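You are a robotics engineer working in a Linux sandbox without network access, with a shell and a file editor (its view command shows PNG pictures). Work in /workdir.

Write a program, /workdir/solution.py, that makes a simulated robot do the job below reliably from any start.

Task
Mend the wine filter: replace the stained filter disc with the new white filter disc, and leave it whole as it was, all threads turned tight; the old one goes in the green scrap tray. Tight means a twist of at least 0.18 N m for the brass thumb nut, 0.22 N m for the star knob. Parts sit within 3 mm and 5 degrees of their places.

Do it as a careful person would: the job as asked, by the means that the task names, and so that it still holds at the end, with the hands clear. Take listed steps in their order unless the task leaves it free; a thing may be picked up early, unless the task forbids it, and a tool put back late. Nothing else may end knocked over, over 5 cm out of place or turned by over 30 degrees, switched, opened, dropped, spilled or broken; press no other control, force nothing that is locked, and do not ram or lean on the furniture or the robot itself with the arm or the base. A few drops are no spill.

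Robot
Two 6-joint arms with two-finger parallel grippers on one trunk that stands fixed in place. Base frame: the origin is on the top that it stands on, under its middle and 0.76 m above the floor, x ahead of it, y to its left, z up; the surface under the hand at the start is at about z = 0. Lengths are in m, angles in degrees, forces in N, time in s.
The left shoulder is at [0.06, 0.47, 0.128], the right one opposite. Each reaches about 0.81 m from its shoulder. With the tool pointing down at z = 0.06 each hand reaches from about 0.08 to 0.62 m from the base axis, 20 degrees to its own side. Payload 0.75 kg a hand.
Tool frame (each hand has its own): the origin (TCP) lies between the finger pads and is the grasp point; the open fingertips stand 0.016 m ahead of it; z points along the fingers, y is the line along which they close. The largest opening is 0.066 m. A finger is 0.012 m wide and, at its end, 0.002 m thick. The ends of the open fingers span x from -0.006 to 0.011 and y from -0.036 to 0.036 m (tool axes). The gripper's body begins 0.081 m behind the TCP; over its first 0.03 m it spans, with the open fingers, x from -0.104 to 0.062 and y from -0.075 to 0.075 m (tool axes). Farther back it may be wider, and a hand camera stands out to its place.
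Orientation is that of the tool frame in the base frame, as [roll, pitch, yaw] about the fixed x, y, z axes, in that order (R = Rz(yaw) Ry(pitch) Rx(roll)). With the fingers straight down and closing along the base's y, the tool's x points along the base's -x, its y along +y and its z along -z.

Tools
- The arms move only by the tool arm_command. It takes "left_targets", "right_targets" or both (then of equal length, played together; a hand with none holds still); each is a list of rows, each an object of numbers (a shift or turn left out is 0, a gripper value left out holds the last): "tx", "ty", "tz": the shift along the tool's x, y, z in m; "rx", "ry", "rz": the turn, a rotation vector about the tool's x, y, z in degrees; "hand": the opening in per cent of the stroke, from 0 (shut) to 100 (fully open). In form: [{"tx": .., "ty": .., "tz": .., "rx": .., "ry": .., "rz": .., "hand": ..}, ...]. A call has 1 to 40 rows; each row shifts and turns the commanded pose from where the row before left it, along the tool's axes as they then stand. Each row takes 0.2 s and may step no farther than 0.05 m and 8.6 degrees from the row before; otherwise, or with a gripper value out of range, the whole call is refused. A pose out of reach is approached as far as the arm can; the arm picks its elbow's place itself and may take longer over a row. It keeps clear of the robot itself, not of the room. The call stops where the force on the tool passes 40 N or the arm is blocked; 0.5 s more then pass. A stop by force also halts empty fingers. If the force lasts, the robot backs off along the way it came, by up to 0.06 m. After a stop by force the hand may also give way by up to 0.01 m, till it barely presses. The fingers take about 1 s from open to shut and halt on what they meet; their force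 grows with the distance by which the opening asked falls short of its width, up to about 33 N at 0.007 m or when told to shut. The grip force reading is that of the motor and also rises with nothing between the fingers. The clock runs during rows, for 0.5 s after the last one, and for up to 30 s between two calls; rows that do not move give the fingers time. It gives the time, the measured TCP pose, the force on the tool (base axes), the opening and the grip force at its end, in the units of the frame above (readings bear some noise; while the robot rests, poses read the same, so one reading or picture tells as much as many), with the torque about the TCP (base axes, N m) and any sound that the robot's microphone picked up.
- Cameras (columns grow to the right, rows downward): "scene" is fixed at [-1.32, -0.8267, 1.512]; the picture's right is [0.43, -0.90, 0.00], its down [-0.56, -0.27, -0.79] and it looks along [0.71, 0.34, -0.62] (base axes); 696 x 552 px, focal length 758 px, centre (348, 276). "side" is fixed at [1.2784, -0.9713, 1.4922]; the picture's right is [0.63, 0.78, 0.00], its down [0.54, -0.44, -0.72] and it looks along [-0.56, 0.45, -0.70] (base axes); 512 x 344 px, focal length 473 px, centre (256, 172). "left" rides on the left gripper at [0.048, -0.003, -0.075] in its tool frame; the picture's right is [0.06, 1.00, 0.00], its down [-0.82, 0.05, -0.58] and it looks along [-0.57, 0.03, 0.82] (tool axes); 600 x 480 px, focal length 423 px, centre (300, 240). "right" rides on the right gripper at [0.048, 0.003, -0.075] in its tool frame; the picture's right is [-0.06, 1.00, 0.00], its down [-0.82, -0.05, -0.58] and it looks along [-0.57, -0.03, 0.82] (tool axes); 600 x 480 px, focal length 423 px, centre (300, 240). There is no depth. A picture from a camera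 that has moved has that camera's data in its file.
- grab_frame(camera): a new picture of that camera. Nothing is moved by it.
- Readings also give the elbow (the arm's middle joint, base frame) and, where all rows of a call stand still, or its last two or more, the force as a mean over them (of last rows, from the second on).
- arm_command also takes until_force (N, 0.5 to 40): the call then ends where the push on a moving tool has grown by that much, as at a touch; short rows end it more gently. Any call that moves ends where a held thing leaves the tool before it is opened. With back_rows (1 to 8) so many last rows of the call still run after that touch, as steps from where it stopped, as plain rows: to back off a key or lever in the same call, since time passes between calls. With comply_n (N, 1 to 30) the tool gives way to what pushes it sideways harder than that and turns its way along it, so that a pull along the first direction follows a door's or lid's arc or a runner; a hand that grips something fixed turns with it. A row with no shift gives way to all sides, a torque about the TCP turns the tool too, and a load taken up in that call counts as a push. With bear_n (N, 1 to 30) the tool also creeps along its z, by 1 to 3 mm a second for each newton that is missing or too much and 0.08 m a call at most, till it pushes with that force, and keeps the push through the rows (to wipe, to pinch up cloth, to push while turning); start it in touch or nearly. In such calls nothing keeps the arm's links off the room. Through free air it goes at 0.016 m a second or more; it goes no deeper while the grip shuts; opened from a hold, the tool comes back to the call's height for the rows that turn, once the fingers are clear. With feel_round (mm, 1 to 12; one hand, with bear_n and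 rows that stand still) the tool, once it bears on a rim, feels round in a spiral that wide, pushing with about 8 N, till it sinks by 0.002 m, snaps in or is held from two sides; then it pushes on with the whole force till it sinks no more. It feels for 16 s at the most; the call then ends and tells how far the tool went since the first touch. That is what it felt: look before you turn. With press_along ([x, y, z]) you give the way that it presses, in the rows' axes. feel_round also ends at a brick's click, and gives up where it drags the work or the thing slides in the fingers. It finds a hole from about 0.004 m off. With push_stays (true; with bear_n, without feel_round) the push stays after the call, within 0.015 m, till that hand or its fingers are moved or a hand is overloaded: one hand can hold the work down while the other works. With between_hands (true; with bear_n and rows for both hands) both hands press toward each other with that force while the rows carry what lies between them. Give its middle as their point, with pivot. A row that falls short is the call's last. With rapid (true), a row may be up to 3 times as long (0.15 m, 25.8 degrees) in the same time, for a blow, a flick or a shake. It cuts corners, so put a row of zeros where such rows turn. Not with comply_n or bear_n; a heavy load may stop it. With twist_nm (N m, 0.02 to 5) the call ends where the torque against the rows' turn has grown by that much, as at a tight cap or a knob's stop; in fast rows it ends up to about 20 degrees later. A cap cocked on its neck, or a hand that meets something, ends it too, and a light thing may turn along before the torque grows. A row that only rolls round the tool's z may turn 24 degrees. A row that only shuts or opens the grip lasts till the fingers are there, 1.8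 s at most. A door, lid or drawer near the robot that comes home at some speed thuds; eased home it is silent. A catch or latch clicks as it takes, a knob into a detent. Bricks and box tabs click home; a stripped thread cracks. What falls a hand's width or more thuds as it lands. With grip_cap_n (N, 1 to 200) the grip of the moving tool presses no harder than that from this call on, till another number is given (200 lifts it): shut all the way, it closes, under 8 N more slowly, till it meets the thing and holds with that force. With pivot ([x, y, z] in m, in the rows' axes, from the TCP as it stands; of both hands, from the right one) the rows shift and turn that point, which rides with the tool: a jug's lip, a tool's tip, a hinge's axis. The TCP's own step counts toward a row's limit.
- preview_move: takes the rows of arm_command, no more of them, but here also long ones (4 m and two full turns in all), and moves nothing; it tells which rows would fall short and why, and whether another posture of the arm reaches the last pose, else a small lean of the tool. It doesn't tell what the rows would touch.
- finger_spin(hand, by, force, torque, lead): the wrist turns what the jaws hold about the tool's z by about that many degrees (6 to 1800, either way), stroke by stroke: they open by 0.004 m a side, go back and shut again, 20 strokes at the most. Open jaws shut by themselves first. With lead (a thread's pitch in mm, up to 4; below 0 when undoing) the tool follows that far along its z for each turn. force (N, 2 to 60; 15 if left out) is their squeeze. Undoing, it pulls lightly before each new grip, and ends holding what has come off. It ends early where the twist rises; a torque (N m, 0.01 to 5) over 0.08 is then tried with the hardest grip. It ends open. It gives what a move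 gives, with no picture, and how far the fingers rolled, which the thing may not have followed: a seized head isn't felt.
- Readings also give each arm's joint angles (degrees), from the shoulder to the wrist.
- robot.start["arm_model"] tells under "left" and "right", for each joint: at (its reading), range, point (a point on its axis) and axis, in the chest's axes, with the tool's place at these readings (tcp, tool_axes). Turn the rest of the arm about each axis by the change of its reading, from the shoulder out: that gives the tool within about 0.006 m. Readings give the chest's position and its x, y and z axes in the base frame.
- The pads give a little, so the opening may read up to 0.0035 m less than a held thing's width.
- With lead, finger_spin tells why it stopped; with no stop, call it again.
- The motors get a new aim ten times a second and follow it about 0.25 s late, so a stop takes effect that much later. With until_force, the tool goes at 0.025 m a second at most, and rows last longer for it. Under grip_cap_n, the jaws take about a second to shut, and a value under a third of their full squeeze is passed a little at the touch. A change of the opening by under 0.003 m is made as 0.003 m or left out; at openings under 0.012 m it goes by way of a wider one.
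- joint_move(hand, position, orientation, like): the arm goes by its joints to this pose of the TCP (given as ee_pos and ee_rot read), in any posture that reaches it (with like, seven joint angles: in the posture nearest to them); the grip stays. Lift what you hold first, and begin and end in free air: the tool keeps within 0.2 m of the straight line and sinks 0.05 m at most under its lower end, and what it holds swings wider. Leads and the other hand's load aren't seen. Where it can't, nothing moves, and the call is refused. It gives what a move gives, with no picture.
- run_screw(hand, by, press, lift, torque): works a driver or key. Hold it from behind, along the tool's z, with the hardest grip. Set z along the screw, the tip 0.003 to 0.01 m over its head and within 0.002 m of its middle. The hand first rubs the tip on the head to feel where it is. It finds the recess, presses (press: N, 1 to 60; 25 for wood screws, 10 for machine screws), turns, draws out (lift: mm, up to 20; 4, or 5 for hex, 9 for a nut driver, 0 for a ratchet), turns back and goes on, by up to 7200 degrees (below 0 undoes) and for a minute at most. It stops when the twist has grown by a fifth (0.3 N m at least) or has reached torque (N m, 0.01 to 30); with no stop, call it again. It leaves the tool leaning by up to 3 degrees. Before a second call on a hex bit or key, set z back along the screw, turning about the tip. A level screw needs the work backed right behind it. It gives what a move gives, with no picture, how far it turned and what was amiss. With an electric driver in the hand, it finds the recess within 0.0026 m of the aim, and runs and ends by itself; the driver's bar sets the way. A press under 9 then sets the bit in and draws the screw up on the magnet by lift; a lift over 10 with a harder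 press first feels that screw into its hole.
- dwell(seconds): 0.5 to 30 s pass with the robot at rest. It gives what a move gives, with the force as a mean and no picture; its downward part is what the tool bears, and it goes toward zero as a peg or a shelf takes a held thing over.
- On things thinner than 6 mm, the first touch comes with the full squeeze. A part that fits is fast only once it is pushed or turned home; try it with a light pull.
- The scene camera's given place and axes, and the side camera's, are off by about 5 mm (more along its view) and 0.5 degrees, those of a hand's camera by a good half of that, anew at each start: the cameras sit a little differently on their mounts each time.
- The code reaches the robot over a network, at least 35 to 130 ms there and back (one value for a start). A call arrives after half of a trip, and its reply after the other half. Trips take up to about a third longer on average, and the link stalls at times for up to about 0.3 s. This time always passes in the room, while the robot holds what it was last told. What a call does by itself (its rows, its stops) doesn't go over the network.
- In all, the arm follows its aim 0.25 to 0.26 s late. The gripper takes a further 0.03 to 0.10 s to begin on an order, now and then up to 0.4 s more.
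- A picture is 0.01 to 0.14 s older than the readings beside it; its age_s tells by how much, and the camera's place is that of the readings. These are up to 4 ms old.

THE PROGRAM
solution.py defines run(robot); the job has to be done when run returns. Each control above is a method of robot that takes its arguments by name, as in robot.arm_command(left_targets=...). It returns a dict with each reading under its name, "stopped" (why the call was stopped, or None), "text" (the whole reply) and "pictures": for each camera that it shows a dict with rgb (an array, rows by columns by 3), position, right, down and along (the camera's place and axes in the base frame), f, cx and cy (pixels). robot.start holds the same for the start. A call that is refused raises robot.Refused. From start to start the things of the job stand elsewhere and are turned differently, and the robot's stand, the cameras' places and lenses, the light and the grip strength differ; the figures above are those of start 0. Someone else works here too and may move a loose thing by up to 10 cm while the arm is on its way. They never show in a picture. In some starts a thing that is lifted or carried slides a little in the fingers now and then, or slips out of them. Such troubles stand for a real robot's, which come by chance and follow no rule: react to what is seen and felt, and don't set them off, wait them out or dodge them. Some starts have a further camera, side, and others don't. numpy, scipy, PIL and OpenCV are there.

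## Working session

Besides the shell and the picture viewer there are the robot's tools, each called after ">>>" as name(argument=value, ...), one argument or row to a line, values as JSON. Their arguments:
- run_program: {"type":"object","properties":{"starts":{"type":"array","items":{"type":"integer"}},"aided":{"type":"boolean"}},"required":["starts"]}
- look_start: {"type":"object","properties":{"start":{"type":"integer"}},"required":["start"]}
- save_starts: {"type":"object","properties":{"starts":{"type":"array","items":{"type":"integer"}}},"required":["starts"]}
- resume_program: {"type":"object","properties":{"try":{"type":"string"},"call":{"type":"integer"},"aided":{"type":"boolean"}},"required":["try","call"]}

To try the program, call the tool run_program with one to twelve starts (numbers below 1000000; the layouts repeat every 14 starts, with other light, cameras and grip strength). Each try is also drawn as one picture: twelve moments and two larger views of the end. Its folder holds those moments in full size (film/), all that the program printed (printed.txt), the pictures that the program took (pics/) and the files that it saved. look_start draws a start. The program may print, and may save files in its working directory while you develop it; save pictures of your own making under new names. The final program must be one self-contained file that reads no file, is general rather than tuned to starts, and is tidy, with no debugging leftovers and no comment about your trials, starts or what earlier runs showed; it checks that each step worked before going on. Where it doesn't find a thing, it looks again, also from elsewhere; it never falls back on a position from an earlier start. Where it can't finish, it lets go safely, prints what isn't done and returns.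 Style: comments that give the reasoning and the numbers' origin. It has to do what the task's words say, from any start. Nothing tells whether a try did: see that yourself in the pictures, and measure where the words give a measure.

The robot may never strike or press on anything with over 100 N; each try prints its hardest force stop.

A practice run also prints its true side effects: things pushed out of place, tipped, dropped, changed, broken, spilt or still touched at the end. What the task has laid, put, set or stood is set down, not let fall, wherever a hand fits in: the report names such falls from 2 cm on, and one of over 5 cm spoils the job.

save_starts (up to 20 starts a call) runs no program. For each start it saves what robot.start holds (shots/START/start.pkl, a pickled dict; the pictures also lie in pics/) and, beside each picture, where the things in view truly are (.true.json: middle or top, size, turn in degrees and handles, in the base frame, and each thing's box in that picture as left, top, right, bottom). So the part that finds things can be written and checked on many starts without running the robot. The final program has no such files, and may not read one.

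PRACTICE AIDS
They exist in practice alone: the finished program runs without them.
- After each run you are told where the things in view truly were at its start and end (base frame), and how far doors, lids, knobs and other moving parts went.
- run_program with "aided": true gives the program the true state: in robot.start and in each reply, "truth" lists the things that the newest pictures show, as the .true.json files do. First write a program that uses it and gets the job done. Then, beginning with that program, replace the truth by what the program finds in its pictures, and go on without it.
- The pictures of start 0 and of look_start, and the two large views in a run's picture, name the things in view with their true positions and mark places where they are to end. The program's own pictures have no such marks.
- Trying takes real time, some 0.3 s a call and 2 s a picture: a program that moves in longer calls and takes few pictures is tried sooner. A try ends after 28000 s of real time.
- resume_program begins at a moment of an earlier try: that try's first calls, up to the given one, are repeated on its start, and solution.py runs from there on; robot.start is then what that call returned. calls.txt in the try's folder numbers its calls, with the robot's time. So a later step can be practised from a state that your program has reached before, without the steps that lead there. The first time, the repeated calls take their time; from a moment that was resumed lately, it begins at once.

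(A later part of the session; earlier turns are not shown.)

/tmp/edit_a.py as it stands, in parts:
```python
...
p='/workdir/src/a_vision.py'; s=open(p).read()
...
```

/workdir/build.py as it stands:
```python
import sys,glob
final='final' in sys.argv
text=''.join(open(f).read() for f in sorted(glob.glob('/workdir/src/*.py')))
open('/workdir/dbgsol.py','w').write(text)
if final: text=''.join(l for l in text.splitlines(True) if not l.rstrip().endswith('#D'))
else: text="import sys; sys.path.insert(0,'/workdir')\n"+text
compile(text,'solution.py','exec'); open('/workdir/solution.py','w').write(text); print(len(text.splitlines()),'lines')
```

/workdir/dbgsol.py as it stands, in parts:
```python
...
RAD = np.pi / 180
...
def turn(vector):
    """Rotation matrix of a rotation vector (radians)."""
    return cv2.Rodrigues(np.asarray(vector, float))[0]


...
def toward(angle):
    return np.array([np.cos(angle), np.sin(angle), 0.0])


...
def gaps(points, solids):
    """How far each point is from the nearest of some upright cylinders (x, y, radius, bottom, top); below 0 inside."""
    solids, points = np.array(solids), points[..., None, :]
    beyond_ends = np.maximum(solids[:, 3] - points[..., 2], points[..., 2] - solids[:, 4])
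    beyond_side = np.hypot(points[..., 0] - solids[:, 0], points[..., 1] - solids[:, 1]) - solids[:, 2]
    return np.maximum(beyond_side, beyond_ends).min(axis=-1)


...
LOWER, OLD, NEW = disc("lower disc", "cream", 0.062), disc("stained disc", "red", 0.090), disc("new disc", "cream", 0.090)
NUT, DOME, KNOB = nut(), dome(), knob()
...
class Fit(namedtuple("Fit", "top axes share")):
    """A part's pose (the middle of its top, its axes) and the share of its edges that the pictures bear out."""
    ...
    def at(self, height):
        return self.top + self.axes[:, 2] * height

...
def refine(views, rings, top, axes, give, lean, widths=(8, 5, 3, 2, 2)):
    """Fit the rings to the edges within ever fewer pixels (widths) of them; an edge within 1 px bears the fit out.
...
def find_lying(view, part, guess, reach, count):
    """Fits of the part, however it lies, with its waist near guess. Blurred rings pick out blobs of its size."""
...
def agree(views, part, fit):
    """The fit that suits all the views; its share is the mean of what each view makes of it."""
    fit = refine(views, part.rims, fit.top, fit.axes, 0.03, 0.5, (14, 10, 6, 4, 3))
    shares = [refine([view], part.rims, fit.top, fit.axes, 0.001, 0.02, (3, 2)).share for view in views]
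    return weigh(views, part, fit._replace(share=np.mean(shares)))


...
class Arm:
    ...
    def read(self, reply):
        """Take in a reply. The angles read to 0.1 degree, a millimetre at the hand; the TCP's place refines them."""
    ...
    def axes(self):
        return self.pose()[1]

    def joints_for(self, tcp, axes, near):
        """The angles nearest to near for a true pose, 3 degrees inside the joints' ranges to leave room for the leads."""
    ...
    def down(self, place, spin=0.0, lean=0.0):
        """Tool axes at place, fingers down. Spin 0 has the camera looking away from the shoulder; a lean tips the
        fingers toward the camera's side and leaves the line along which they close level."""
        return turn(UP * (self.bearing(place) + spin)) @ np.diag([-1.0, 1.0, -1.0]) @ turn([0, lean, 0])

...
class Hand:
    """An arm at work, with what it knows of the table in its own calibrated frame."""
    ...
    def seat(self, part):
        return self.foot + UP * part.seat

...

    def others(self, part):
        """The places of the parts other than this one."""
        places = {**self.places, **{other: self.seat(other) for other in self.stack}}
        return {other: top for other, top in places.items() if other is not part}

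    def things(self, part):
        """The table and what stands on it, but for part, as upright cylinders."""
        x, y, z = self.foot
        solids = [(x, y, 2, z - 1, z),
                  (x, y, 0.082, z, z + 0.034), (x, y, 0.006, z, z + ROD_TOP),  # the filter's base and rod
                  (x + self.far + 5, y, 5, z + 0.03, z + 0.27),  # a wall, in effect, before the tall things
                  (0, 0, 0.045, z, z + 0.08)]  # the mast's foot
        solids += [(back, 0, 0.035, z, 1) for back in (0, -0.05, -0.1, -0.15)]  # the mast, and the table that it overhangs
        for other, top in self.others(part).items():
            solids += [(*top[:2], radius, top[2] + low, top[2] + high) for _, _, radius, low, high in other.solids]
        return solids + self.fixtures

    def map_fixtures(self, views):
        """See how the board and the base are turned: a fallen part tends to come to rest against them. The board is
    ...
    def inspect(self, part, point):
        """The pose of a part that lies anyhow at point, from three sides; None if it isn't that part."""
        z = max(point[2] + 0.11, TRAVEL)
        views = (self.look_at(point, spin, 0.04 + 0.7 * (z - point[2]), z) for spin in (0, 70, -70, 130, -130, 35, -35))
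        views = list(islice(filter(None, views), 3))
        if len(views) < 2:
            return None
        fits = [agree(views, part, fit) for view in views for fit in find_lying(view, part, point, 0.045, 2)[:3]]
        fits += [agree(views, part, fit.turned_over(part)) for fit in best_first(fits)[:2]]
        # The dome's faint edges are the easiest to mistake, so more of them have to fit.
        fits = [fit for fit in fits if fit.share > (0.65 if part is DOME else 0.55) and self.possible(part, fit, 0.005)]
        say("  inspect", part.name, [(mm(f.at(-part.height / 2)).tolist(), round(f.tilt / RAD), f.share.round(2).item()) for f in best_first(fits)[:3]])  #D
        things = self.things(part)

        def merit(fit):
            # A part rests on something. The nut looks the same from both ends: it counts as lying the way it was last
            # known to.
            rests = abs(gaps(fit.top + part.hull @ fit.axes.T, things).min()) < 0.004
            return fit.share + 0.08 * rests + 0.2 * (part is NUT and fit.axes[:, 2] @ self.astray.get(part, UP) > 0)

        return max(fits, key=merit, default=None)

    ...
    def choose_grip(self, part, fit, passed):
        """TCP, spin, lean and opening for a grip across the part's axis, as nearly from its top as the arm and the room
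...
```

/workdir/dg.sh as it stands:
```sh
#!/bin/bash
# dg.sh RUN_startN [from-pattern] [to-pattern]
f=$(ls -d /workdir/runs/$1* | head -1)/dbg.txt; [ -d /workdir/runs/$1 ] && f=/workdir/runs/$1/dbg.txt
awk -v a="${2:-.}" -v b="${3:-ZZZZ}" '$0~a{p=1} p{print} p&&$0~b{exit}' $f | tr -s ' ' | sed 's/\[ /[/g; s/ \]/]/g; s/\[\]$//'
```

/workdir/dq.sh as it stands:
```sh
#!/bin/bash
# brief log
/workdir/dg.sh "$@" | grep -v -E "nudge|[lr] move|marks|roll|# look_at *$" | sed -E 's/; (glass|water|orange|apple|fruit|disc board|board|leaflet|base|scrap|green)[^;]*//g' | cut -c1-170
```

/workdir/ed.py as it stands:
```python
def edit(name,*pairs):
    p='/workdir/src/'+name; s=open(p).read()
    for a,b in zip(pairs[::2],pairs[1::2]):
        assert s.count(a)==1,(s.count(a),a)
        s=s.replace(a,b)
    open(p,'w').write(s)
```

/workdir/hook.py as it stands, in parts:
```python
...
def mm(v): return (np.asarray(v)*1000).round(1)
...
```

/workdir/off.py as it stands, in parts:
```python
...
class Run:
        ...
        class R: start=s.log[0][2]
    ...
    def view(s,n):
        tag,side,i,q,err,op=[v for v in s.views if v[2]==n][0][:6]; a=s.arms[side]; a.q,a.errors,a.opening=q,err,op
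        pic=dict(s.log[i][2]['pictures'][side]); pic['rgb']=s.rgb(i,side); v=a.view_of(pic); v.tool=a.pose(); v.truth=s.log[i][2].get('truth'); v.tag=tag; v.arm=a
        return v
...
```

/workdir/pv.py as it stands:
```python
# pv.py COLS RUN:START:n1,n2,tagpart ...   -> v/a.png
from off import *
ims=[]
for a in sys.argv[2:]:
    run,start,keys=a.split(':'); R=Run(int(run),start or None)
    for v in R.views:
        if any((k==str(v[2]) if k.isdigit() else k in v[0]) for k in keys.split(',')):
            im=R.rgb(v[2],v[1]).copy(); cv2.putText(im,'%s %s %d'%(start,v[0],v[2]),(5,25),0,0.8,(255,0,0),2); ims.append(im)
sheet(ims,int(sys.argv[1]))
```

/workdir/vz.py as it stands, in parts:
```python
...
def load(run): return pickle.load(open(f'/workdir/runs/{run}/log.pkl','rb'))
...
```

View /workdir/v/a.png

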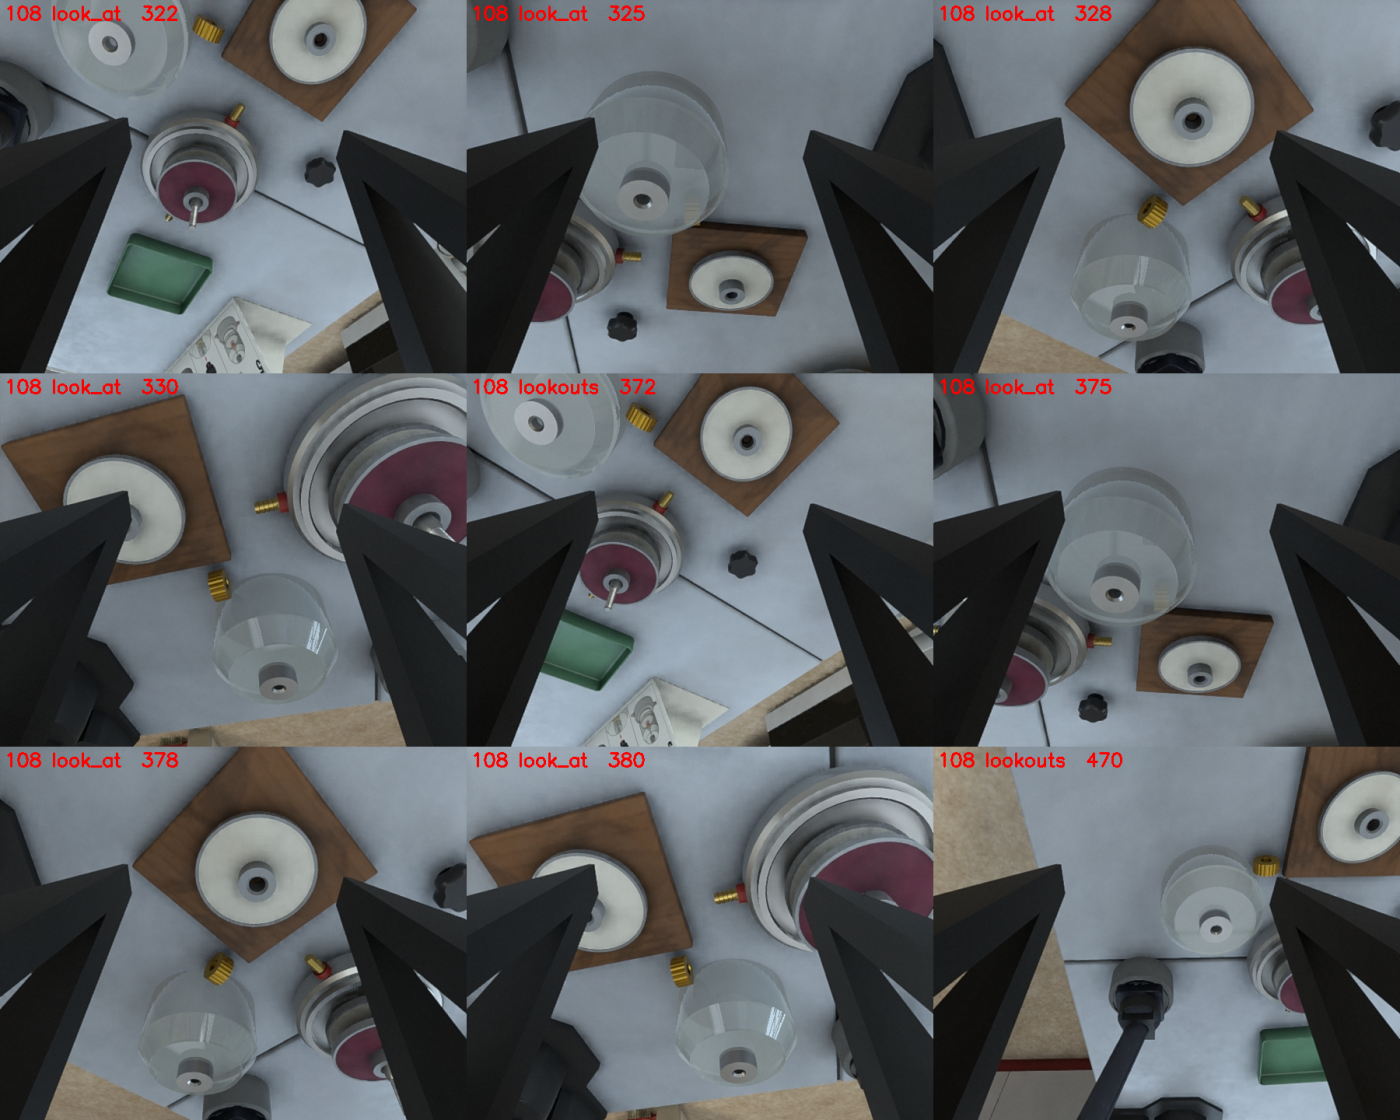

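```bash
cd /workdir && cat t_tight.py; cat hook.py | head -80; for s in 109 111; do ./dq.sh 050_start$s | grep -E "CHAOS|RECOV|SEEK|PUT|heading|look_at.*nut" | tail -12; done; ./dq.sh 050_start108 | grep -E "heading|find star knob" | head
```

```text
import pickle,sys,time
import dbgsol as S
from dbgsol import *
import hook
hook.VERBOSE=True
class R: start=pickle.load(open('/workdir/shots/1/start.pkl','rb'))
h=Hand(R,'left',.29); h.foot=np.array([.245,-.007,0]); h.board=h.foot+[.025,.215,0]; h.stack=[LOWER,NEW]
S.find_heading=lambda v,m,r,y,arms: np.pi/4 if arms==4 else np.pi/2
h.map_fixtures([])
for p in (DOME,KNOB,NUT): h.reserve(p)
h.places[KNOB]=h.spots[KNOB]+UP*.027; h.places[DOME]=h.spots[DOME]+UP*.096
print({p.name:mm(s) for p,s in h.spots.items()})
def lying(c,a,tilt=90):
    axes=turn(toward((a+90)*RAD)*tilt*RAD); z=-(NUT.hull@axes.T+0.0075*axes[:,2])[:,2].min()
    return Fit(np.r_[c,z]+axes[:,2]*.0075,axes,1)
cases=[('101',[.252,.117],a) for a in (65,90,115,245,270,295)]+[('board edge',[.29,.117],a) for a in (0,180,20,45)]+[('base',[.245+.096,-.007],a) for a in (90,270)]+[('base',[.245-.068,.061],a) for a in (45,225)]+[('base face',[.245+.063,.056],a) for a in (45,225)]+[('corner',[.266,.088],a) for a in (0,90,135,180)]+[('free',[.4,.3],a) for a in (0,90,200)]
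for name,c,a in cases:
    fit=lying(c,a)
    h.arm.q=h.arm.joints_for(np.array([.2,.2,.2]),h.arm.down(np.array([.2,.2,.2])),h.arm.q)
    t=time.time(); print(name,c,a,'gap',mm(gaps(fit.top+NUT.hull@fit.axes.T,h.things(NUT)[1:]).min()),end='')
    try: h.choose_grip(NUT,fit,[])
    except Failed as e: print(e)
print(time.time()-t)
t=time.time(); h.choose_grip(NUT,Fit(np.array([.27,.115,.015]),np.eye(3),1),[]); print(time.time()-t)
import pickle, numpy as np
np.set_printoptions(suppress=True, precision=4, linewidth=250)
P=None
def mm(v): return (np.asarray(v)*1000).round(1)
def say(*a):
    if P is None:
        if VERBOSE: print(*a)
        return
    with open('dbg.txt','a') as f: print('%d %.0f'%(len(P.log)-1,P.t),*a,file=f)
VERBOSE=False
def saw(arm):
    import sys
    f=sys._getframe(2); tag=f.f_code.co_name+' '+getattr(f.f_locals.get('part'),'name','')
    P.views.append((tag,arm.side,len(P.log)-1,arm.q.copy(),arm.errors.copy(),arm.opening))
    say('#',tag,changed(P.log[-1][2].get('truth')))
class Proxy:
    def __init__(s, robot):
        global P; P=s; _last.clear()
        s._r = robot; s.views = []; s.start = robot.start; s.Refused = robot.Refused; s.log = [('start', {}, robot.start)]; s.t=0
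    def __getattr__(s, name):
        def call(**kw):
            r = getattr(s._r, name)(**kw); q=dict(r); s.t=r.get('t',s.t)
            q['pictures']={k:{a:b for a,b in p.items() if a!='rgb'} for k,p in r.get('pictures',{}).items()}
            s.log.append((name, kw, q))
            e=[l for l in r['text'].split('\n') if not l.startswith(('t:','left_','right_','chest','head','left joints','right joints'))]
            if name!='grab_frame' and e: say('EVENT',str(e)[:260])
            return r
        return call
    def finish(s):
        if any(r[2].get('truth') for r in s.log[:1]):
            r=s._r.grab_frame(camera='scene'); say('# end',changed(r.get('truth')))
        pickle.dump(s.log, open('log.pkl', 'wb')); pickle.dump(s.views, open('views.pkl', 'wb'))
_last={}
def changed(truth):
    out=[]
    for t in truth or []:
        if 'centre' not in t: continue
        n=t['name'].replace('filter ','').replace('brass thumb ','').replace('star ','').replace('wine ','').replace(' disc','')
        v=(tuple(round(x*1000) for x in t['centre']),t.get('tilt'),t.get('yaw'))
        if v not in _last.setdefault(n,[]):
            _last[n]=(_last[n]+[v])[-(2 if n=='white' else 1):]; out.append('%s %s t%s y%s'%(n,*v))
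    return '; '.join(out)
def restore(robot, run, start, call, foot):
    """Hands as they were at that call of an earlier run."""
    import glob, dbgsol
    d=glob.glob('/workdir/runs/%03d_start%s'%(run,start))[0]
    log,views=pickle.load(open(d+'/log.pkl','rb')),pickle.load(open(d+'/views.pkl','rb'))
    class R: start=log[0][2]
    hands=[]
    for side in ('left','right'):
        h=dbgsol.Hand(R,side,0.29 if side=='left' else 0.2); h.arm.robot=robot
        mine=[v for v in views if v[1]==side]
        if mine: h.arm.errors=mine[-1][4].copy()
        h.arm.read(robot.start); h.arm.wake(); h.foot=np.array(foot); hands.append(h)
    robot.log[0]=('start',{},log[0][2])
    return hands
def counter(name):
    import os
    f='/workdir/%s.cnt'%name; n=int(open(f).read()) if os.path.exists(f) else 0
    open(f,'w').write(str(n+1)); return n
def truth_of(robot,name,cams=('scene','side','left')):
    for c in cams:
        try: r=robot._r.grab_frame(camera=c)
        except Exception: continue
        t=[t for t in r['truth'] if t['name'].endswith(name) and 'centre' in t and abs(t['centre'][2]-0.048)+abs(t['centre'][0]-0.245)+abs(t['centre'][1]+0.007)>0.005]
        if t: return t[0]
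332 434 RECOVERED 0 4
347 449 CHAOS fail a pose is out of the left arm's reach
349 451 PUT thumb nut [410.9 281.1 0.6]
367 471 RECOVERED 1 4
387 494 CHAOS 2 [-13.6 104.8 0.] 0.124 22
391 499 SEEK thumb nut
394 502 # look_at dome (92, 172, 48) t0 y-106.0; nut (142, 99, 8) t180 y-21.0
431 546 PUT thumb nut [410.9 281.1 0.6]
446 563 RECOVERED 2 64
468 588 CHAOS 3 [-29.1 158.4 0.] 0.148 38
472 593 SEEK thumb nut
475 596 # look_at dome (87, 173, 48) t0 y-105.0; nut (174, 160, 15) t90 y33.0
332 440 # look_at dome (87, 178, 48) t0 y-104.0; nut (176, 143, 15) t90 y31.0
363 482 PUT thumb nut [414.9 284.9 -0.1]
375 497 SEEK thumb nut
378 500 # look_at nut (404, 283, 15) t90 y93.0
406 537 PUT thumb nut [414.9 284.9 -0.1]
419 553 SEEK thumb nut
422 558 # look_at nut (414, 276, 15) t90 y-177.0
452 602 PUT thumb nut [414.9 284.9 -0.1]
466 621 RECOVERED 0 184
486 645 CHAOS 1 [-51.6 141.6 0.] 0.125 21
490 650 SEEK thumb nut
492 652 # look_at nut (160, 152, 15) t90 y155.0
33 46 find star knob [246.9 43.3 152.3] d [-25. 43.3 -1.] share 0.92 [0. -0.]
35 47 find star knob [247. 44.4 153.4] d [0.1 1.1 1.1] share 0.89 [0. -0.]
35 47 heading 4 44.8 513
35 47 heading 2 -89.8 29
38 51 find star knob [246.6 44.2 153.] d [-0.5 -0.2 -0.3] share 0.90 [0. 0.]
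44 56 find star knob [246.9 44.3 153.2] d [0.3 0.1 0.3] share 0.84 [-0. 0.]
59 78 find star knob [247. 43.8 154.8] d [0.1 -0.5 0.4] share 0.83 [-0. -0.]
72 97 find star knob [246.9 44. 155.6] d [-0.1 0.2 -0.3] share 0.90 [-0. -0.]
85 118 find star knob [247. 44.1 157.2] d [0.1 0.1 0.4] share 0.81 [-0. -0.]
98 138 find star knob [247. 44.3 158.1] d [0. 0.2 -0.3] share 0.84 [-0. -0.]
```

```bash
cd /workdir && cat > t_occ.py <<'E'
# per-view shares of all inspections in recorded runs
from off import *
import dbgsol as S, re, multiprocessing as mp
def trio(R):
    d=open(R.dir+'/dbg.txt').read().split('\n'); out=[]; pt=None; part=None
    for l in d:
        m=re.match(r'(\d+) \d+\s+candidate \[(.*?)\]',l)
        if m: pt=np.array(m.group(2).split(),float)/1000; n0=int(m.group(1))
        m=re.match(r'(\d+) \d+\s+inspect (thumb nut|star knob|dome|new disc|stained disc)(.*)',l)
        if m and pt is not None:
            n=int(m.group(1)); vs=[v[2] for v in R.views if n0<v[2]<=n]
            out.append((m.group(2),pt,vs,m.group(3))); pt=None
    return out
PARTS={p.name:p for p in (NUT,KNOB,DOME,NEW,OLD)}
def job(a):
    run,start,name,pt,vs,txt=a; R=Run(run,start); part=PARTS[name]
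    try: views=[R.view(n) for n in vs]
    except Exception as e: return None
    fits=[agree(views,part,f) for v in views for f in find_lying(v,part,pt,0.045,2)[:3]]
    res=[]
    for f in fits:
        sh=[refine([v],part.rims,f.top,f.axes,0.001,0.02,(3,2)).share for v in views]
        low=(f.top+part.hull@f.axes.T)[:,2].min()
        res.append((np.mean(sorted(sh)[-2:]),np.mean(sh),np.round(sh,2).tolist(),mm(f.at(-part.height/2)).tolist(),round(f.tilt/RAD),round(low*1000)))
    res=[r for r in res if -6<r[5]<150]
    tr=[t for v in views for t in (v.truth or []) if t['name'].endswith(name.split()[-1]) and 'centre' in t]
    return run,start,name,vs,sorted(res,reverse=True)[:1],tr and mm(tr[0]['centre']).tolist(),len(txt)>8
if __name__=='__main__':
    jobs=[]
    for a in sys.argv[1:]:
        run,start=a.split(':'); R=Run(int(run),start); jobs+=[(int(run),start,*t) for t in trio(R)]
    with mp.Pool(8) as p:
        for r in p.imap(job,jobs):
            if r: print(r[1],r[2][-4:],r[3][:1],[(round(x[0],2).item(),round(x[1],2).item(),*x[2:]) for x in r[4]],'true',r[5],'OK' if r[6] else '',flush=True)
E
nproc; python3 build.py >/dev/null; time python3 t_occ.py 50:108 50:109 | cut -c1-170
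```

```text
2
108  nut [325] [(0.7, 0.47, [0.0, 0.81, 0.6], [171.1, 204.1, 16.9], 87, 1)] true [169.0, 203.0, 15.0] 
108  nut [335] [(0.67, 0.44, [0.0, 0.76, 0.57], [171.2, 204.7, 16.6], 88, 1)] true [169.0, 203.0, 15.0] 
108  nut [343] [(0.35, 0.23, [0.16, 0.54, 0.0], [218.6, 168.0, 139.5], 78, 123)] true [169.0, 203.0, 15.0] 
108  nut [354] [(0.76, 0.51, [0.0, 0.79, 0.74], [170.8, 204.5, 16.4], 91, 1)] true [169.0, 203.0, 15.0] 
108  nut [362] [(0.24, 0.16, [0.29, 0.0, 0.19], [278.8, 235.7, 103.7], 41, 88)] true [169.0, 203.0, 15.0] 
108  nut [375] [(0.68, 0.49, [0.11, 0.75, 0.61], [171.0, 204.6, 16.8], 90, 2)] true [169.0, 203.0, 15.0] 
108  nut [383] [(0.39, 0.32, [0.21, 0.56, 0.18], [240.9, 181.9, 131.8], 84, 116)] true [169.0, 203.0, 15.0] 
108  nut [396] [(0.72, 0.48, [0.0, 0.76, 0.67], [170.6, 204.5, 16.3], 90, 1)] true [169.0, 203.0, 15.0] 
108  nut [404] [(0.31, 0.21, [0.0, 0.2, 0.43], [227.4, -138.4, 28.2], 28, 14)] true [169.0, 203.0, 15.0] 
108  nut [419] [(0.74, 0.53, [0.11, 0.77, 0.72], [170.9, 204.7, 16.2], 90, 1)] true [169.0, 203.0, 15.0] 
108  nut [430] [(0.49, 0.37, [0.45, 0.52, 0.14], [332.1, 213.4, 19.7], 127, 3)] true [169.0, 203.0, 15.0] 
108  nut [439] [(0.46, 0.35, [0.4, 0.53, 0.12], [332.4, 210.4, 18.1], 52, 1)] true [169.0, 203.0, 15.0] 
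108  nut [451] [(0.27, 0.18, [0.54, 0.0, 0.0], [304.8, -246.8, 37.8], 42, 22)] true [169.0, 203.0, 15.0] 
108  nut [460] [(0.24, 0.16, [0.47, 0.0, 0.0], [266.9, -249.9, 37.7], 39, 22)] true [169.0, 203.0, 15.0] 
108  nut [473] [(0.7, 0.51, [0.14, 0.75, 0.64], [171.1, 204.4, 16.9], 90, 2)] true [169.0, 203.0, 15.0] 
108  nut [484] [(0.43, 0.29, [0.46, 0.4, 0.0], [503.5, 448.1, 26.2], 59, 9)] true [169.0, 203.0, 15.0] 
108  nut [496] [(0.33, 0.22, [0.41, 0.0, 0.24], [274.8, 345.9, 111.4], 56, 94)] true [169.0, 203.0, 15.0] 
109  nut [396] [(0.76, 0.65, [0.41, 0.77, 0.76], [140.9, 96.6, 8.2], 6, -1)] true [142.0, 99.0, 8.0] OK
109  nut [477] [(0.72, 0.48, [0.8, 0.0, 0.65], [173.2, 157.5, 16.6], 94, 1)] true [174.0, 160.0, 15.0] 
109  nut [489] [(0.34, 0.27, [0.22, 0.45, 0.14], [433.6, 424.2, 108.0], 74, 91)] true [174.0, 160.0, 15.0] 
109  nut [498] [(0.4, 0.35, [0.26, 0.4, 0.4], [444.7, 447.4, 90.0], 85, 74)] true [174.0, 160.0, 15.0] 
109  nut [509] [(0.39, 0.26, [0.18, 0.59, 0.0], [219.1, 139.6, 119.6], 91, 104)] true [174.0, 160.0, 15.0] 
109  nut [521] [(0.39, 0.3, [0.46, 0.32, 0.14], [329.7, 270.8, 19.2], 124, 2)] true [174.0, 160.0, 15.0] 
109  nut [530] [(0.71, 0.47, [0.76, 0.0, 0.65], [173.0, 157.9, 17.1], 85, 1)] true [174.0, 160.0, 15.0] 
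109  nut [542] [(0.54, 0.4, [0.8, 0.13, 0.27], [173.8, 156.5, 15.7], 164, 4)] true [174.0, 160.0, 15.0] 
109  nut [551] [(0.27, 0.18, [0.54, 0.0, 0.0], [333.2, -134.2, 99.7], 127, 83)] true [174.0, 160.0, 15.0] 
109  nut [563] [(0.59, 0.48, [0.77, 0.4, 0.25], [173.2, 158.9, 18.3], 159, 6)] true [174.0, 160.0, 15.0] 
109  nut [572] [(0.42, 0.33, [0.42, 0.13, 0.42], [316.4, 146.0, 18.3], 130, 2)] true [174.0, 160.0, 15.0] 
109  nut [584] [(0.6, 0.51, [0.78, 0.43, 0.32], [173.4, 158.0, 17.6], 20, 5)] true [174.0, 160.0, 15.0] 
109  nut [593] [(0.34, 0.22, [0.22, 0.0, 0.45], [196.0, 199.7, 103.5], 53, 87)] true [174.0, 160.0, 15.0] 
109  nut [605] [(0.43, 0.32, [0.48, 0.11, 0.38], [309.0, 152.3, 27.5], 126, 11)] true [174.0, 160.0, 15.0] 
109  nut [614] [(0.09, 0.06, [0.19, 0.0, 0.0], [420.9, -181.4, 20.5], 180, 13)] true [174.0, 160.0, 15.0] 
109  nut [626] [(0.68, 0.51, [0.69, 0.17, 0.67], [173.2, 157.1, 16.2], 85, 0)] true [174.0, 160.0, 15.0] 
109  nut [638] [(0.26, 0.17, [0.52, 0.0, 0.0], [235.5, -285.1, 28.8], 45, 13)] true [174.0, 160.0, 15.0] 
109  nut [647] [(0.3, 0.2, [0.59, 0.0, 0.0], [381.3, -211.2, 13.5], 123, -3)] true [174.0, 160.0, 15.0] 
109  nut [659] [(0.4, 0.33, [0.21, 0.43, 0.36], [484.2, 415.7, 41.5], 51, 25)] true [174.0, 160.0, 15.0] 
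109  nut [670] [(0.32, 0.21, [0.46, 0.0, 0.17], [259.8, 321.3, 138.7], 59, 122)] true [174.0, 160.0, 15.0] 
109  nut [679] [(0.45, 0.32, [0.38, 0.52, 0.07], [450.3, 401.6, 93.0], 63, 76)] true [174.0, 160.0, 15.0] 
real	0m25.942s
user	0m47.812s
sys	0m1.936s
```

```bash
cd /workdir && python3 - <<'E'
from ed import edit
edit('c_job.py','''    def others(self, part):
        """The places of the parts other than this one."""
        places = {**self.places, **{other: self.seat(other) for other in self.stack}}
        return {other: top for other, top in places.items() if other is not part}
''','''    def others(self, part):
        """The parts other than this one, as upright cylinders."""
        places = {**self.places, **{other: self.seat(other) for other in self.stack}}
        return [(*top[:2], radius, top[2] + low, top[2] + high)
                for other, top in places.items() if other is not part for _, _, radius, low, high in other.solids]
''','''        for other, top in self.others(part).items():
            solids += [(*top[:2], radius, top[2] + low, top[2] + high) for _, _, radius, low, high in other.solids]
        return solids + self.fixtures
''','''        return solids + self.others(part) + self.fixtures
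''','''        views = list(islice(filter(None, views), 3))
''','''        # A view counts only if, from 2 cm off point, no other part is in the way: even the clear dome fades what is behind.
        views = (view for view in views if view and gaps(np.linspace(point, view.place, 40)[4:], self.others(part)).min() > 0)
        views = list(islice(views, 3))
''')
E
grep -n "others(" src/*.py ex_*.py; python3 build.py; cat > t_dome_nut.py <<'E'
import pickle,sys,time
import dbgsol as S
from dbgsol import *
import hook
hook.VERBOSE=True
class R: start=pickle.load(open('/workdir/shots/1/start.pkl','rb'))
def lying(c,a,tilt=90):
    axes=turn(toward((a+90)*RAD)*tilt*RAD); z=-(NUT.hull@axes.T+0.0075*axes[:,2])[:,2].min()
    return Fit(np.r_[c,z]+axes[:,2]*.0075,axes,1)
for foot,board,dome,nut,a,knob in [([.247,.044],[.272,.259],[.099,.164],[.171,.204],94,[.39,.127]),([.245,.044],[.27,.259],[.087,.173],[.173,.158],123,[.39,.127]),([.245,.044],[.27,.259],[.087,.178],[.16,.152],65,[.39,.127])]:
    h=Hand(R,'left',.29); h.foot=np.r_[foot,0]; h.board=np.r_[board,0]; h.stack=[LOWER,OLD]
    S.find_heading=lambda v,m,r,y,arms: np.pi/4 if arms==4 else np.pi/2
    h.map_fixtures([])
    h.places[KNOB]=np.r_[knob,.027]; h.places[DOME]=np.r_[dome,.096]
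    for aa in (a,a+180,a+90):
        fit=lying(nut,aa)
        h.arm.q=h.arm.joints_for(np.array([.2,.2,.2]),h.arm.down(np.array([.2,.2,.2])),h.arm.q)
        print(nut,aa,'gap',mm(gaps(fit.top+NUT.hull@fit.axes.T,h.things(NUT)[1:]).min()),end='')
        try: h.choose_grip(NUT,fit,[])
        except Failed as e: print(e)
E
python3 t_dome_nut.py | grep -v marks; ./dq.sh 050_start118 | grep -n -E "CHAOS|RECOV" | tail -3
```

```text
src/c_job.py:57:    def others(self, part):
src/c_job.py:71:        return solids + self.others(part) + self.fixtures
src/c_job.py:217:        views = (view for view in views if view and gaps(np.linspace(point, view.place, 40)[4:], self.others(part)).min() > 0)
ex_nut.py:23:                    if 0.055<apart(p,h.foot)<0.17 and all(apart(p,t)>o.radius+0.02 for o,t in h.others(NUT).items() if o not in h.stack) and h.off_mast(p)>0.14: break
1573 lines
[0.171, 0.204] 94 gap 2.3  grip plan [174.5 204.2  17.7] 71 11 open 66.0 held [-0.01  1.   -0.  ] room 0.6 cost 2.94
[0.171, 0.204] 274 gap 2.3  grip plan [174.5 204.2  17.7] 71 11 open 66.0 held [ 0.01 -1.    0.  ] room 0.6 cost 2.94
[0.171, 0.204] 184 gap 6.9  grip plan [174.5 204.2  17.7] 71 11 open 66.0 held [0.98 0.01 0.2 ] room 0.6 cost 3.14
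[0.173, 0.158] 123 gap 8.2  grip plan [176.3 160.1  17. ] 103 22 open 27.0 held [-0.01  1.   -0.  ] room 0.8 cost 3.13
[0.173, 0.158] 303 gap 8.2  grip plan [176.3 160.1  17. ] 103 22 open 27.0 held [ 0.01 -1.    0.  ] room 0.8 cost 3.13
[0.173, 0.158] 213 gap 8.6  grip plan [176.4 159.1  17.6] 88 11 open 42.6 held [ 0.95 -0.25  0.19] room 2.1 cost 3.61
[0.16, 0.152] 65 gap -1.2  grip plan [157.9 153.   18.9] -132 -11 open 66.0 held [-0.01 -1.    0.  ] room 3.3 cost 2.86
[0.16, 0.152] 245 gap -1.2  grip plan [157.9 153.   18.9] -132 -11 open 66.0 held [ 0.01  1.   -0.  ] room 3.3 cost 2.86
[0.16, 0.152] 155 gap 6.7  grip plan [157.9 153.   18.9] -132 -11 open 66.0 held [-0.98  0.01  0.2 ] room 3.3 cost 3.06
135:311 419 CHAOS 0 [-2.6 66.2 0.] 0.159 29
```

```bash
cd /workdir && ./dq.sh 050_start118 CHAOS | cut -c1-230 | head -90
```

```text
311 419 CHAOS 0 [-2.6 66.2 0.] 0.159 29
315 424 SEEK thumb nut
317 425 # look_at white (170, 259, 28) t0 y-90.0; nut (31, 54, 15) t90 y71.0
320 429 # look_at white (144, 45, 48) t0 y-92.0
323 432 inspect thumb nut [([25.0, 55.8, 16.4], 91, 0.59), ([25.0, 55.8, 16.3], 89, 0.58)]
323 432 STAND UP thumb nut [17.9 58.3 16.5] 89
323 432 grip plan [27.6 63.1 27.2] 166 22 open 27.0 held [0. 1. -0.02] room -4.5 cost 5.74
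328 443 # stand_up thumb nut 
328 443 last look [0.3 -1.3 -0.3] 0.50
332 447 EVENT ["left hand out of reach, approached as far as the arm can: row 1 (row 1: the arm would meet the robot's body; short by 0.005 m and 1.0 degrees)"]
332 447 blocked at [26.6 62. 57.2]
332 447 AGAIN the thumb nut wasn't gripped
336 453 SEEK thumb nut
339 457 candidate [24.8 50.3 9.7] 92 0.86
347 469 inspect thumb nut [([25.5, 55.4, 16.3], 90, 0.73), ([25.4, 55.3, 16.3], 90, 0.73), ([25.5, 55.3, 16.3], 91, 0.72)]
347 469 STAND UP thumb nut [18.3 57.6 16.4] 90
347 469 grip plan [27.8 62.7 27.2] 167 22 open 27.0 held [-0. 1. -0.01] room -4.5 cost 7.25
352 478 # stand_up thumb nut 
352 478 last look [0.7 0.2 -0.4] 0.66
356 482 EVENT ["left hand out of reach, approached as far as the arm can: row 1 (row 1: the arm would meet the robot's body; short by 0.006 m and 0.0 degrees)"]
356 482 blocked at [30.3 61.9 57.9]
356 482 AGAIN the thumb nut wasn't gripped
360 488 SEEK thumb nut
363 493 candidate [25.1 50.6 8.6] 92 0.83
371 505 inspect thumb nut [([25.1, 55.7, 16.0], 90, 0.73), ([25.1, 55.7, 16.0], 90, 0.72), ([25.1, 55.7, 16.0], 90, 0.71)]
371 505 STAND UP thumb nut [18. 58. 16.] 90
371 505 grip plan [25.1 55.7 20.3] -28 -45 open 27.0 held [-0.18 -0.97 0.19] room -8.7 cost 7.95
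373 510 EVENT ["left hand out of reach, approached as far as the arm can: row 4 (row 4: the arm would meet the robot's body; short by 0.007 m and 1.0 degrees)"]
374 510 AGAIN the left hand met something
378 514 EVENT ["left hand out of reach, approached as far as the arm can: row 1 (row 1: the arm would meet the robot's body; short by 0.004 m and 0.0 degrees)"]
379 515 AGAIN the left hand met something
383 518 EVENT ["left hand out of reach, approached as far as the arm can: row 1 (row 1: the arm would meet the robot's body; short by 0.005 m and 1.0 degrees)"]
384 519 AGAIN the left hand met something
388 523 EVENT ["left hand out of reach, approached as far as the arm can: row 1 (row 1: the arm would meet the robot's body; short by 0.008 m and 2.0 degrees)"]
389 524 AGAIN the left hand met something
389 524 FAILED the thumb nut couldn't be brought to its place
393 527 EVENT ["left hand out of reach, approached as far as the arm can: row 1 (row 1: the arm would meet the robot's body; short by 0.005 m and 2.0 degrees)"]
394 528 # end 
```

```bash
cd /workdir && ./dg.sh 050_start114 | grep -n -E -B7 -A4 "EVENT" | cut -c1-220 | grep -v nudge | head -90
```

```text
369-322 459 grip 0.0288 [416.2 284.8 18.2]
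372-325 463 l move [415.7 285.1 200.] miss [-2.3 -0.7 2.2] [-0. -0. 0.3]
373-326 464 roll 53 q6 53.7 lead -0.47 [414.5 283.7 203.1] T -0.1 0.0288
374-327 468 l move [228.3 62.8 200.] miss [-0.9 -3.9 -2.9] [-0.8 -0.3 -0.2]
375-328 469 l move [228.3 62.8 145.7] miss [0.9 -3.8 -1.] [-1.1 -0.2 0.3]
376:329 470 EVENT ['heard: thud']
377-329 470 CHAOS 0 [-20.1 67.8 0.] 0.146 33
378-332 474 l move [229.9 59.4 200.] miss [-0.3 -1.6 -4.2] [-0.1 0.1 0.1]
379-333 476 l move [229.9 59.4 200.] miss [0.9 -3.2 -0.3] [0.2 0.1 0.2]
380-333 476 SEEK thumb nut
--
576-500 707 grip 0.0286 [416.5 284.6 17.2]
580-504 712 l move [414.3 286.3 200.] miss [0.9 1.9 3.7] [-0.1 -0.2 0.3]
581-505 715 l move [302.6 145.6 200.] miss [9. -10.5 -10.4] [-4. -2.8 0.]
582-506 716 l move [302.6 145.6 148.] miss [1.2 0.8 -2.1] [-0.1 -0.3 0.4]
583:507 718 EVENT ['heard: thud']
584-507 718 CHAOS 1 [54.2 150.6 0.] 0.148 33
585-510 721 l move [303.9 144.9 200.] miss [8.7 -11.6 -7.1] [-3.4 -2.6 0.1]
586-511 723 l move [303.9 144.9 200.] miss [2.4 -2.1 1.9] [-0.2 0. 0.1]
587-511 723 SEEK thumb nut
--
1021-879 1282 roll 100 q6 0.9 lead -1.48 [377.7 438.3 318.6] T -0.08 0.0657
1022-880 1284 l move [478.5 433.4 320.] miss [-0.3 5.9 -4.6] [0. 0.3 0.4]
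1023-881 1284 # lookouts 
1024-881 1284 candidate [566.6 581. 31.3] 63 0.63
1025-882 1288 l move [412.2 547.1 200.] miss [-7.2 5.9 -5.2] [-0.2 1.1 -0.8]
1026-883 1288 # look_at 
1027-884 1290 roll -86 q6 -85.7 lead -1.51 [402.4 553.4 192.5] T 0.09 0.0657
1028:885 1292 EVENT ['stops so far: 1, the hardest at 46 N', 'stopped in row 7 (left hand): the force on the tool passed its limit at 46 N (the readings are from after the stop); the commanded pose is now the measured on
1029:886 1293 EVENT ['stops so far: 1, the hardest at 46 N']
1030-886 1293 AGAIN the left hand met something
1031:887 1294 EVENT ['stops so far: 1, the hardest at 46 N']
1032:888 1295 EVENT ['stops so far: 1, the hardest at 46 N']
1033:889 1296 EVENT ['stops so far: 1, the hardest at 46 N']
1034-889 1296 l move [479.1 652.7 200.9] miss [0.1 -0. 0.2] [-0. -0. 0.]
1035:890 1297 EVENT ['stops so far: 1, the hardest at 46 N']
1036-890 1297 l move [479.1 652.7 200.9] miss [1.2 4.4 4.5] [0.2 -0.5 -1.4]
1037-890 1297 SEEK thumb nut
1038:891 1299 EVENT ['stops so far: 1, the hardest at 46 N']
1039-891 1299 roll 90 q6 0.1 lead 1.29 [486.5 638.1 208.1] T -0.47 0.0657
1040:892 1304 EVENT ['stops so far: 1, the hardest at 46 N']
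1041-892 1304 l move [205.3 103.8 218.6] miss [6. -5.2 -0.6] [1.2 -1.7 -1.3]
1042-893 1304 # look_at 
1043:894 1306 EVENT ['stops so far: 1, the hardest at 46 N']
1044-894 1306 roll -81 q6 -80.9 lead -1.75 [211.5 98.9 219.2] T 0.12 0.0657
1045:895 1308 EVENT ['stops so far: 1, the hardest at 46 N']
1046-895 1308 l move [335.9 72.8 218.6] miss [5.4 -0.1 -0.1] [0.6 -1.5 -0.6]
1047-896 1308 # look_at 
1048:897 1311 EVENT ['stops so far: 1, the hardest at 46 N']
1049-897 1311 roll 223 q6 140.4 lead -0.72 [342.2 70.4 220.3] T -0.11 0.0657
1050:898 1314 EVENT ['stops so far: 1, the hardest at 46 N']
1051-898 1314 l move [176.6 -38.1 218.6] miss [3.1 -3. -5.1] [0.8 -0.8 -0.9]
1052-899 1314 # look_at 
1053-899 1314 inspect thumb nut 
1054:900 1316 EVENT ['stops so far: 1, the hardest at 46 N']
1055-900 1316 roll -138 q6 1.1 lead -0.73 [179.4 -41.1 208.4] T 0.03 0.0657
1056:901 1319 EVENT ['stops so far: 1, the hardest at 46 N']
1057-901 1319 l move [224.1 150. 320.] miss [-3.6 -6.5 -3.7] [0.8 0.1 -0.4]
1058-902 1319 # look_at 
1059-902 1319 candidate [258.6 122.9 -3.2] 87 0.72
1060:903 1322 EVENT ['stops so far: 1, the hardest at 46 N']
1061-903 1322 l move [168.1 281.2 200.] miss [-3.4 -2.2 1.5] [-0.3 -0.4 0.1]
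1062-904 1322 # look_at 
1063:905 1324 EVENT ['stops so far: 1, the hardest at 46 N']
1064-905 1324 roll -98 q6 -95.7 lead -3.03 [166.5 280.8 201.6] T 0.06 0.0657
1065:906 1326 EVENT ['stops so far: 1, the hardest at 46 N']
1066-906 1326 l move [376.3 262.1 200.] miss [4.4 3.5 10.3] [-1. -1.2 1.6]
1067-907 1326 # look_at 
1068:908 1330 EVENT ['stops so far: 1, the hardest at 46 N']
1069-908 1330 roll 241 q6 145.9 lead -1.09 [381.8 265.2 210.5] T -0.1 0.0657
1070:909 1334 EVENT ['stops so far: 1, the hardest at 46 N']
1071-909 1334 l move [194.4 -43.9 200.] miss [8.4 -1.1 -8.5] [1. -1.2 -0.8]
1072-910 1334 # look_at 
1073-910 1334 inspect thumb nut 
1074:911 1336 EVENT ['stops so far: 1, the hardest at 46 N']
1075-911 1336 roll -50 q6 94.6 lead -0.72 [203.6 -46.5 186.5] T 0.09 0.0657
1076:912 1338 EVENT ['stops so far: 1, the hardest at 46 N']
1077-912 1338 l move [165.9 32.9 320.] miss [-2.5 -7. -11.1] [1. -0.3 -1.1]
1078-913 1338 # look_at 
1079-913 1338 candidate [257.2 128.7 11.8] 91 0.85
1080:914 1342 EVENT ['stops so far: 1, the hardest at 46 N']
1081-914 1342 roll -93 q6 1.5 lead -1.07 [162. 27.6 316.1] T 0.14 0.0657
1082:915 1344 EVENT ['stops so far: 1, the hardest at 46 N']
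1083-915 1344 l move [171.3 277.4 200.] miss [-3.3 -5.4 1.8] [-1. -0.4 0.4]
1084-916 1344 # look_at 
1085:917 1346 EVENT ['stops so far: 1, the hardest at 46 N']
1086-917 1346 roll -97 q6 -95.1 lead -3.04 [169.1 274.5 203.] T 0.1 0.0657
1087:918 1349 EVENT ['stops so far: 1, the hardest at 46 N']
1088-918 1349 l move [367.6 260.3 200.] miss [2.3 8.2 4.1] [0.5 -0.8 1.3]
1089-919 1349 # look_at 
```

```bash
cd /workdir && ./dg.sh 050_start114 | grep -E -B4 "stopped in row" | cut -c1-200; ls runs/050_start114 runs/050_start114/film | head -30; python3 pv.py 2 50:114:881,883; python3 - <<'E'
import pickle,glob,json
log=pickle.load(open('/workdir/runs/050_start114/log.pkl','rb'))
for t in log[0][2]['truth']: print({k:v for k,v in t.items() if k in('name','centre','top','size')})
E
```

```text
881 1284 candidate [566.6 581. 31.3] 63 0.63
882 1288 l move [412.2 547.1 200.] miss [-7.2 5.9 -5.2] [-0.2 1.1 -0.8]
883 1288 # look_at 
884 1290 roll -86 q6 -85.7 lead -1.51 [402.4 553.4 192.5] T 0.09 0.0657
885 1292 EVENT ['stops so far: 1, the hardest at 46 N', 'stopped in row 7 (left hand): the force on the tool passed its limit at 46 N (the readings are from after the stop); the commanded pose is now 
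--
1092 1655 l move [378.5 540.2 200.] miss [-3.5 6.1 1.8] [-0.2 -0.6 0.7]
1093 1655 # look_at 
1094 1657 EVENT ['stops so far: 1, the hardest at 46 N']
1094 1657 roll -89 q6 -87.6 lead -1.16 [376.3 546.5 199.8] T 0.1 0.0657
1095 1659 EVENT ['stops so far: 2, the hardest at 46 N', 'stopped in row 8 (left hand): the force on the tool passed its limit at 45 N (the readings are from after the stop); the commanded pose is now
--
1312 2031 l move [411.4 549.7 200.] miss [-9.8 0.4 2.7] [-0.5 -0.4 -1.]
1313 2031 # look_at 
1314 2033 EVENT ['stops so far: 2, the hardest at 46 N']
1314 2033 roll -87 q6 -87.6 lead -0.91 [400.5 551. 203.1] T 0.08 0.0657
1315 2035 EVENT ['stops so far: 3, the hardest at 46 N', 'stopped in row 8 (left hand): the force on the tool passed its limit at 41 N (the readings are from after the stop); the commanded pose is now
--
1513 2380 l move [411.3 548.2 200.] miss [-3.3 4.1 6.2] [-0.2 -1. -0.9]
1514 2380 # look_at 
1515 2382 EVENT ['stops so far: 3, the hardest at 46 N']
1515 2382 roll -87 q6 -86.6 lead -1.11 [407.2 552.3 205.3] T 0.15 0.0657
1516 2384 EVENT ['stops so far: 4, the hardest at 47 N', 'stopped in row 8 (left hand): the force on the tool passed its limit at 47 N (the readings are from after the stop); the commanded pose is now
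runs/050_start114:
calls.txt
dbg.txt
film
film.png
log.pkl
pics
printed.txt
solution.py
views.pkl

runs/050_start114/film:
00_0s.png
01_70s.png
02_151s.png
03_287s.png
04_543s.png
05_748s.png
06_1029s.png
07_1408s.png
08_1925s.png
09_2248s.png
10_2626s.png
11_2886s.png
{'name': 'white filter disc', 'centre': [0.245, -0.007, 0.048], 'size': [0.1, 0.1, 0.028]}
{'name': 'white filter disc', 'centre': [0.27, 0.208, 0.028], 'size': [0.1, 0.1, 0.028]}
{'name': 'filter dome', 'centre': [0.245, -0.007, 0.078], 'size': [0.126, 0.126, 0.096]}
{'name': 'brass thumb nut', 'centre': [0.245, -0.007, 0.097], 'size': [0.03, 0.03, 0.015]}
{'name': 'star knob', 'centre': [0.245, -0.007, 0.14], 'size': [0.041, 0.041, 0.027]}
{'name': 'stained filter disc', 'centre': [0.245, -0.007, 0.076], 'size': [0.1, 0.1, 0.028]}
{'name': 'green scrap tray', 'top': [0.302, -0.224, 0.004], 'size': [0.14, 0.14]}
{'name': 'wine filter base', 'centre': [0.245, -0.007, 0.067], 'size': [0.215, 0.16, 0.134]}
{'name': 'scrap tray', 'centre': [0.302, -0.224, 0.014], 'size': [0.15, 0.15, 0.028]}
{'name': 'disc board', 'centre': [0.27, 0.208, 0.015], 'size': [0.15, 0.15, 0.03]}
{'name': 'glass', 'centre': [0.598, 0.13, 0.045], 'size': [0.068, 0.065, 0.09]}
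{'name': 'water carafe', 'centre': [0.61, 0.278, 0.105], 'size': [0.104, 0.101, 0.211]}
```

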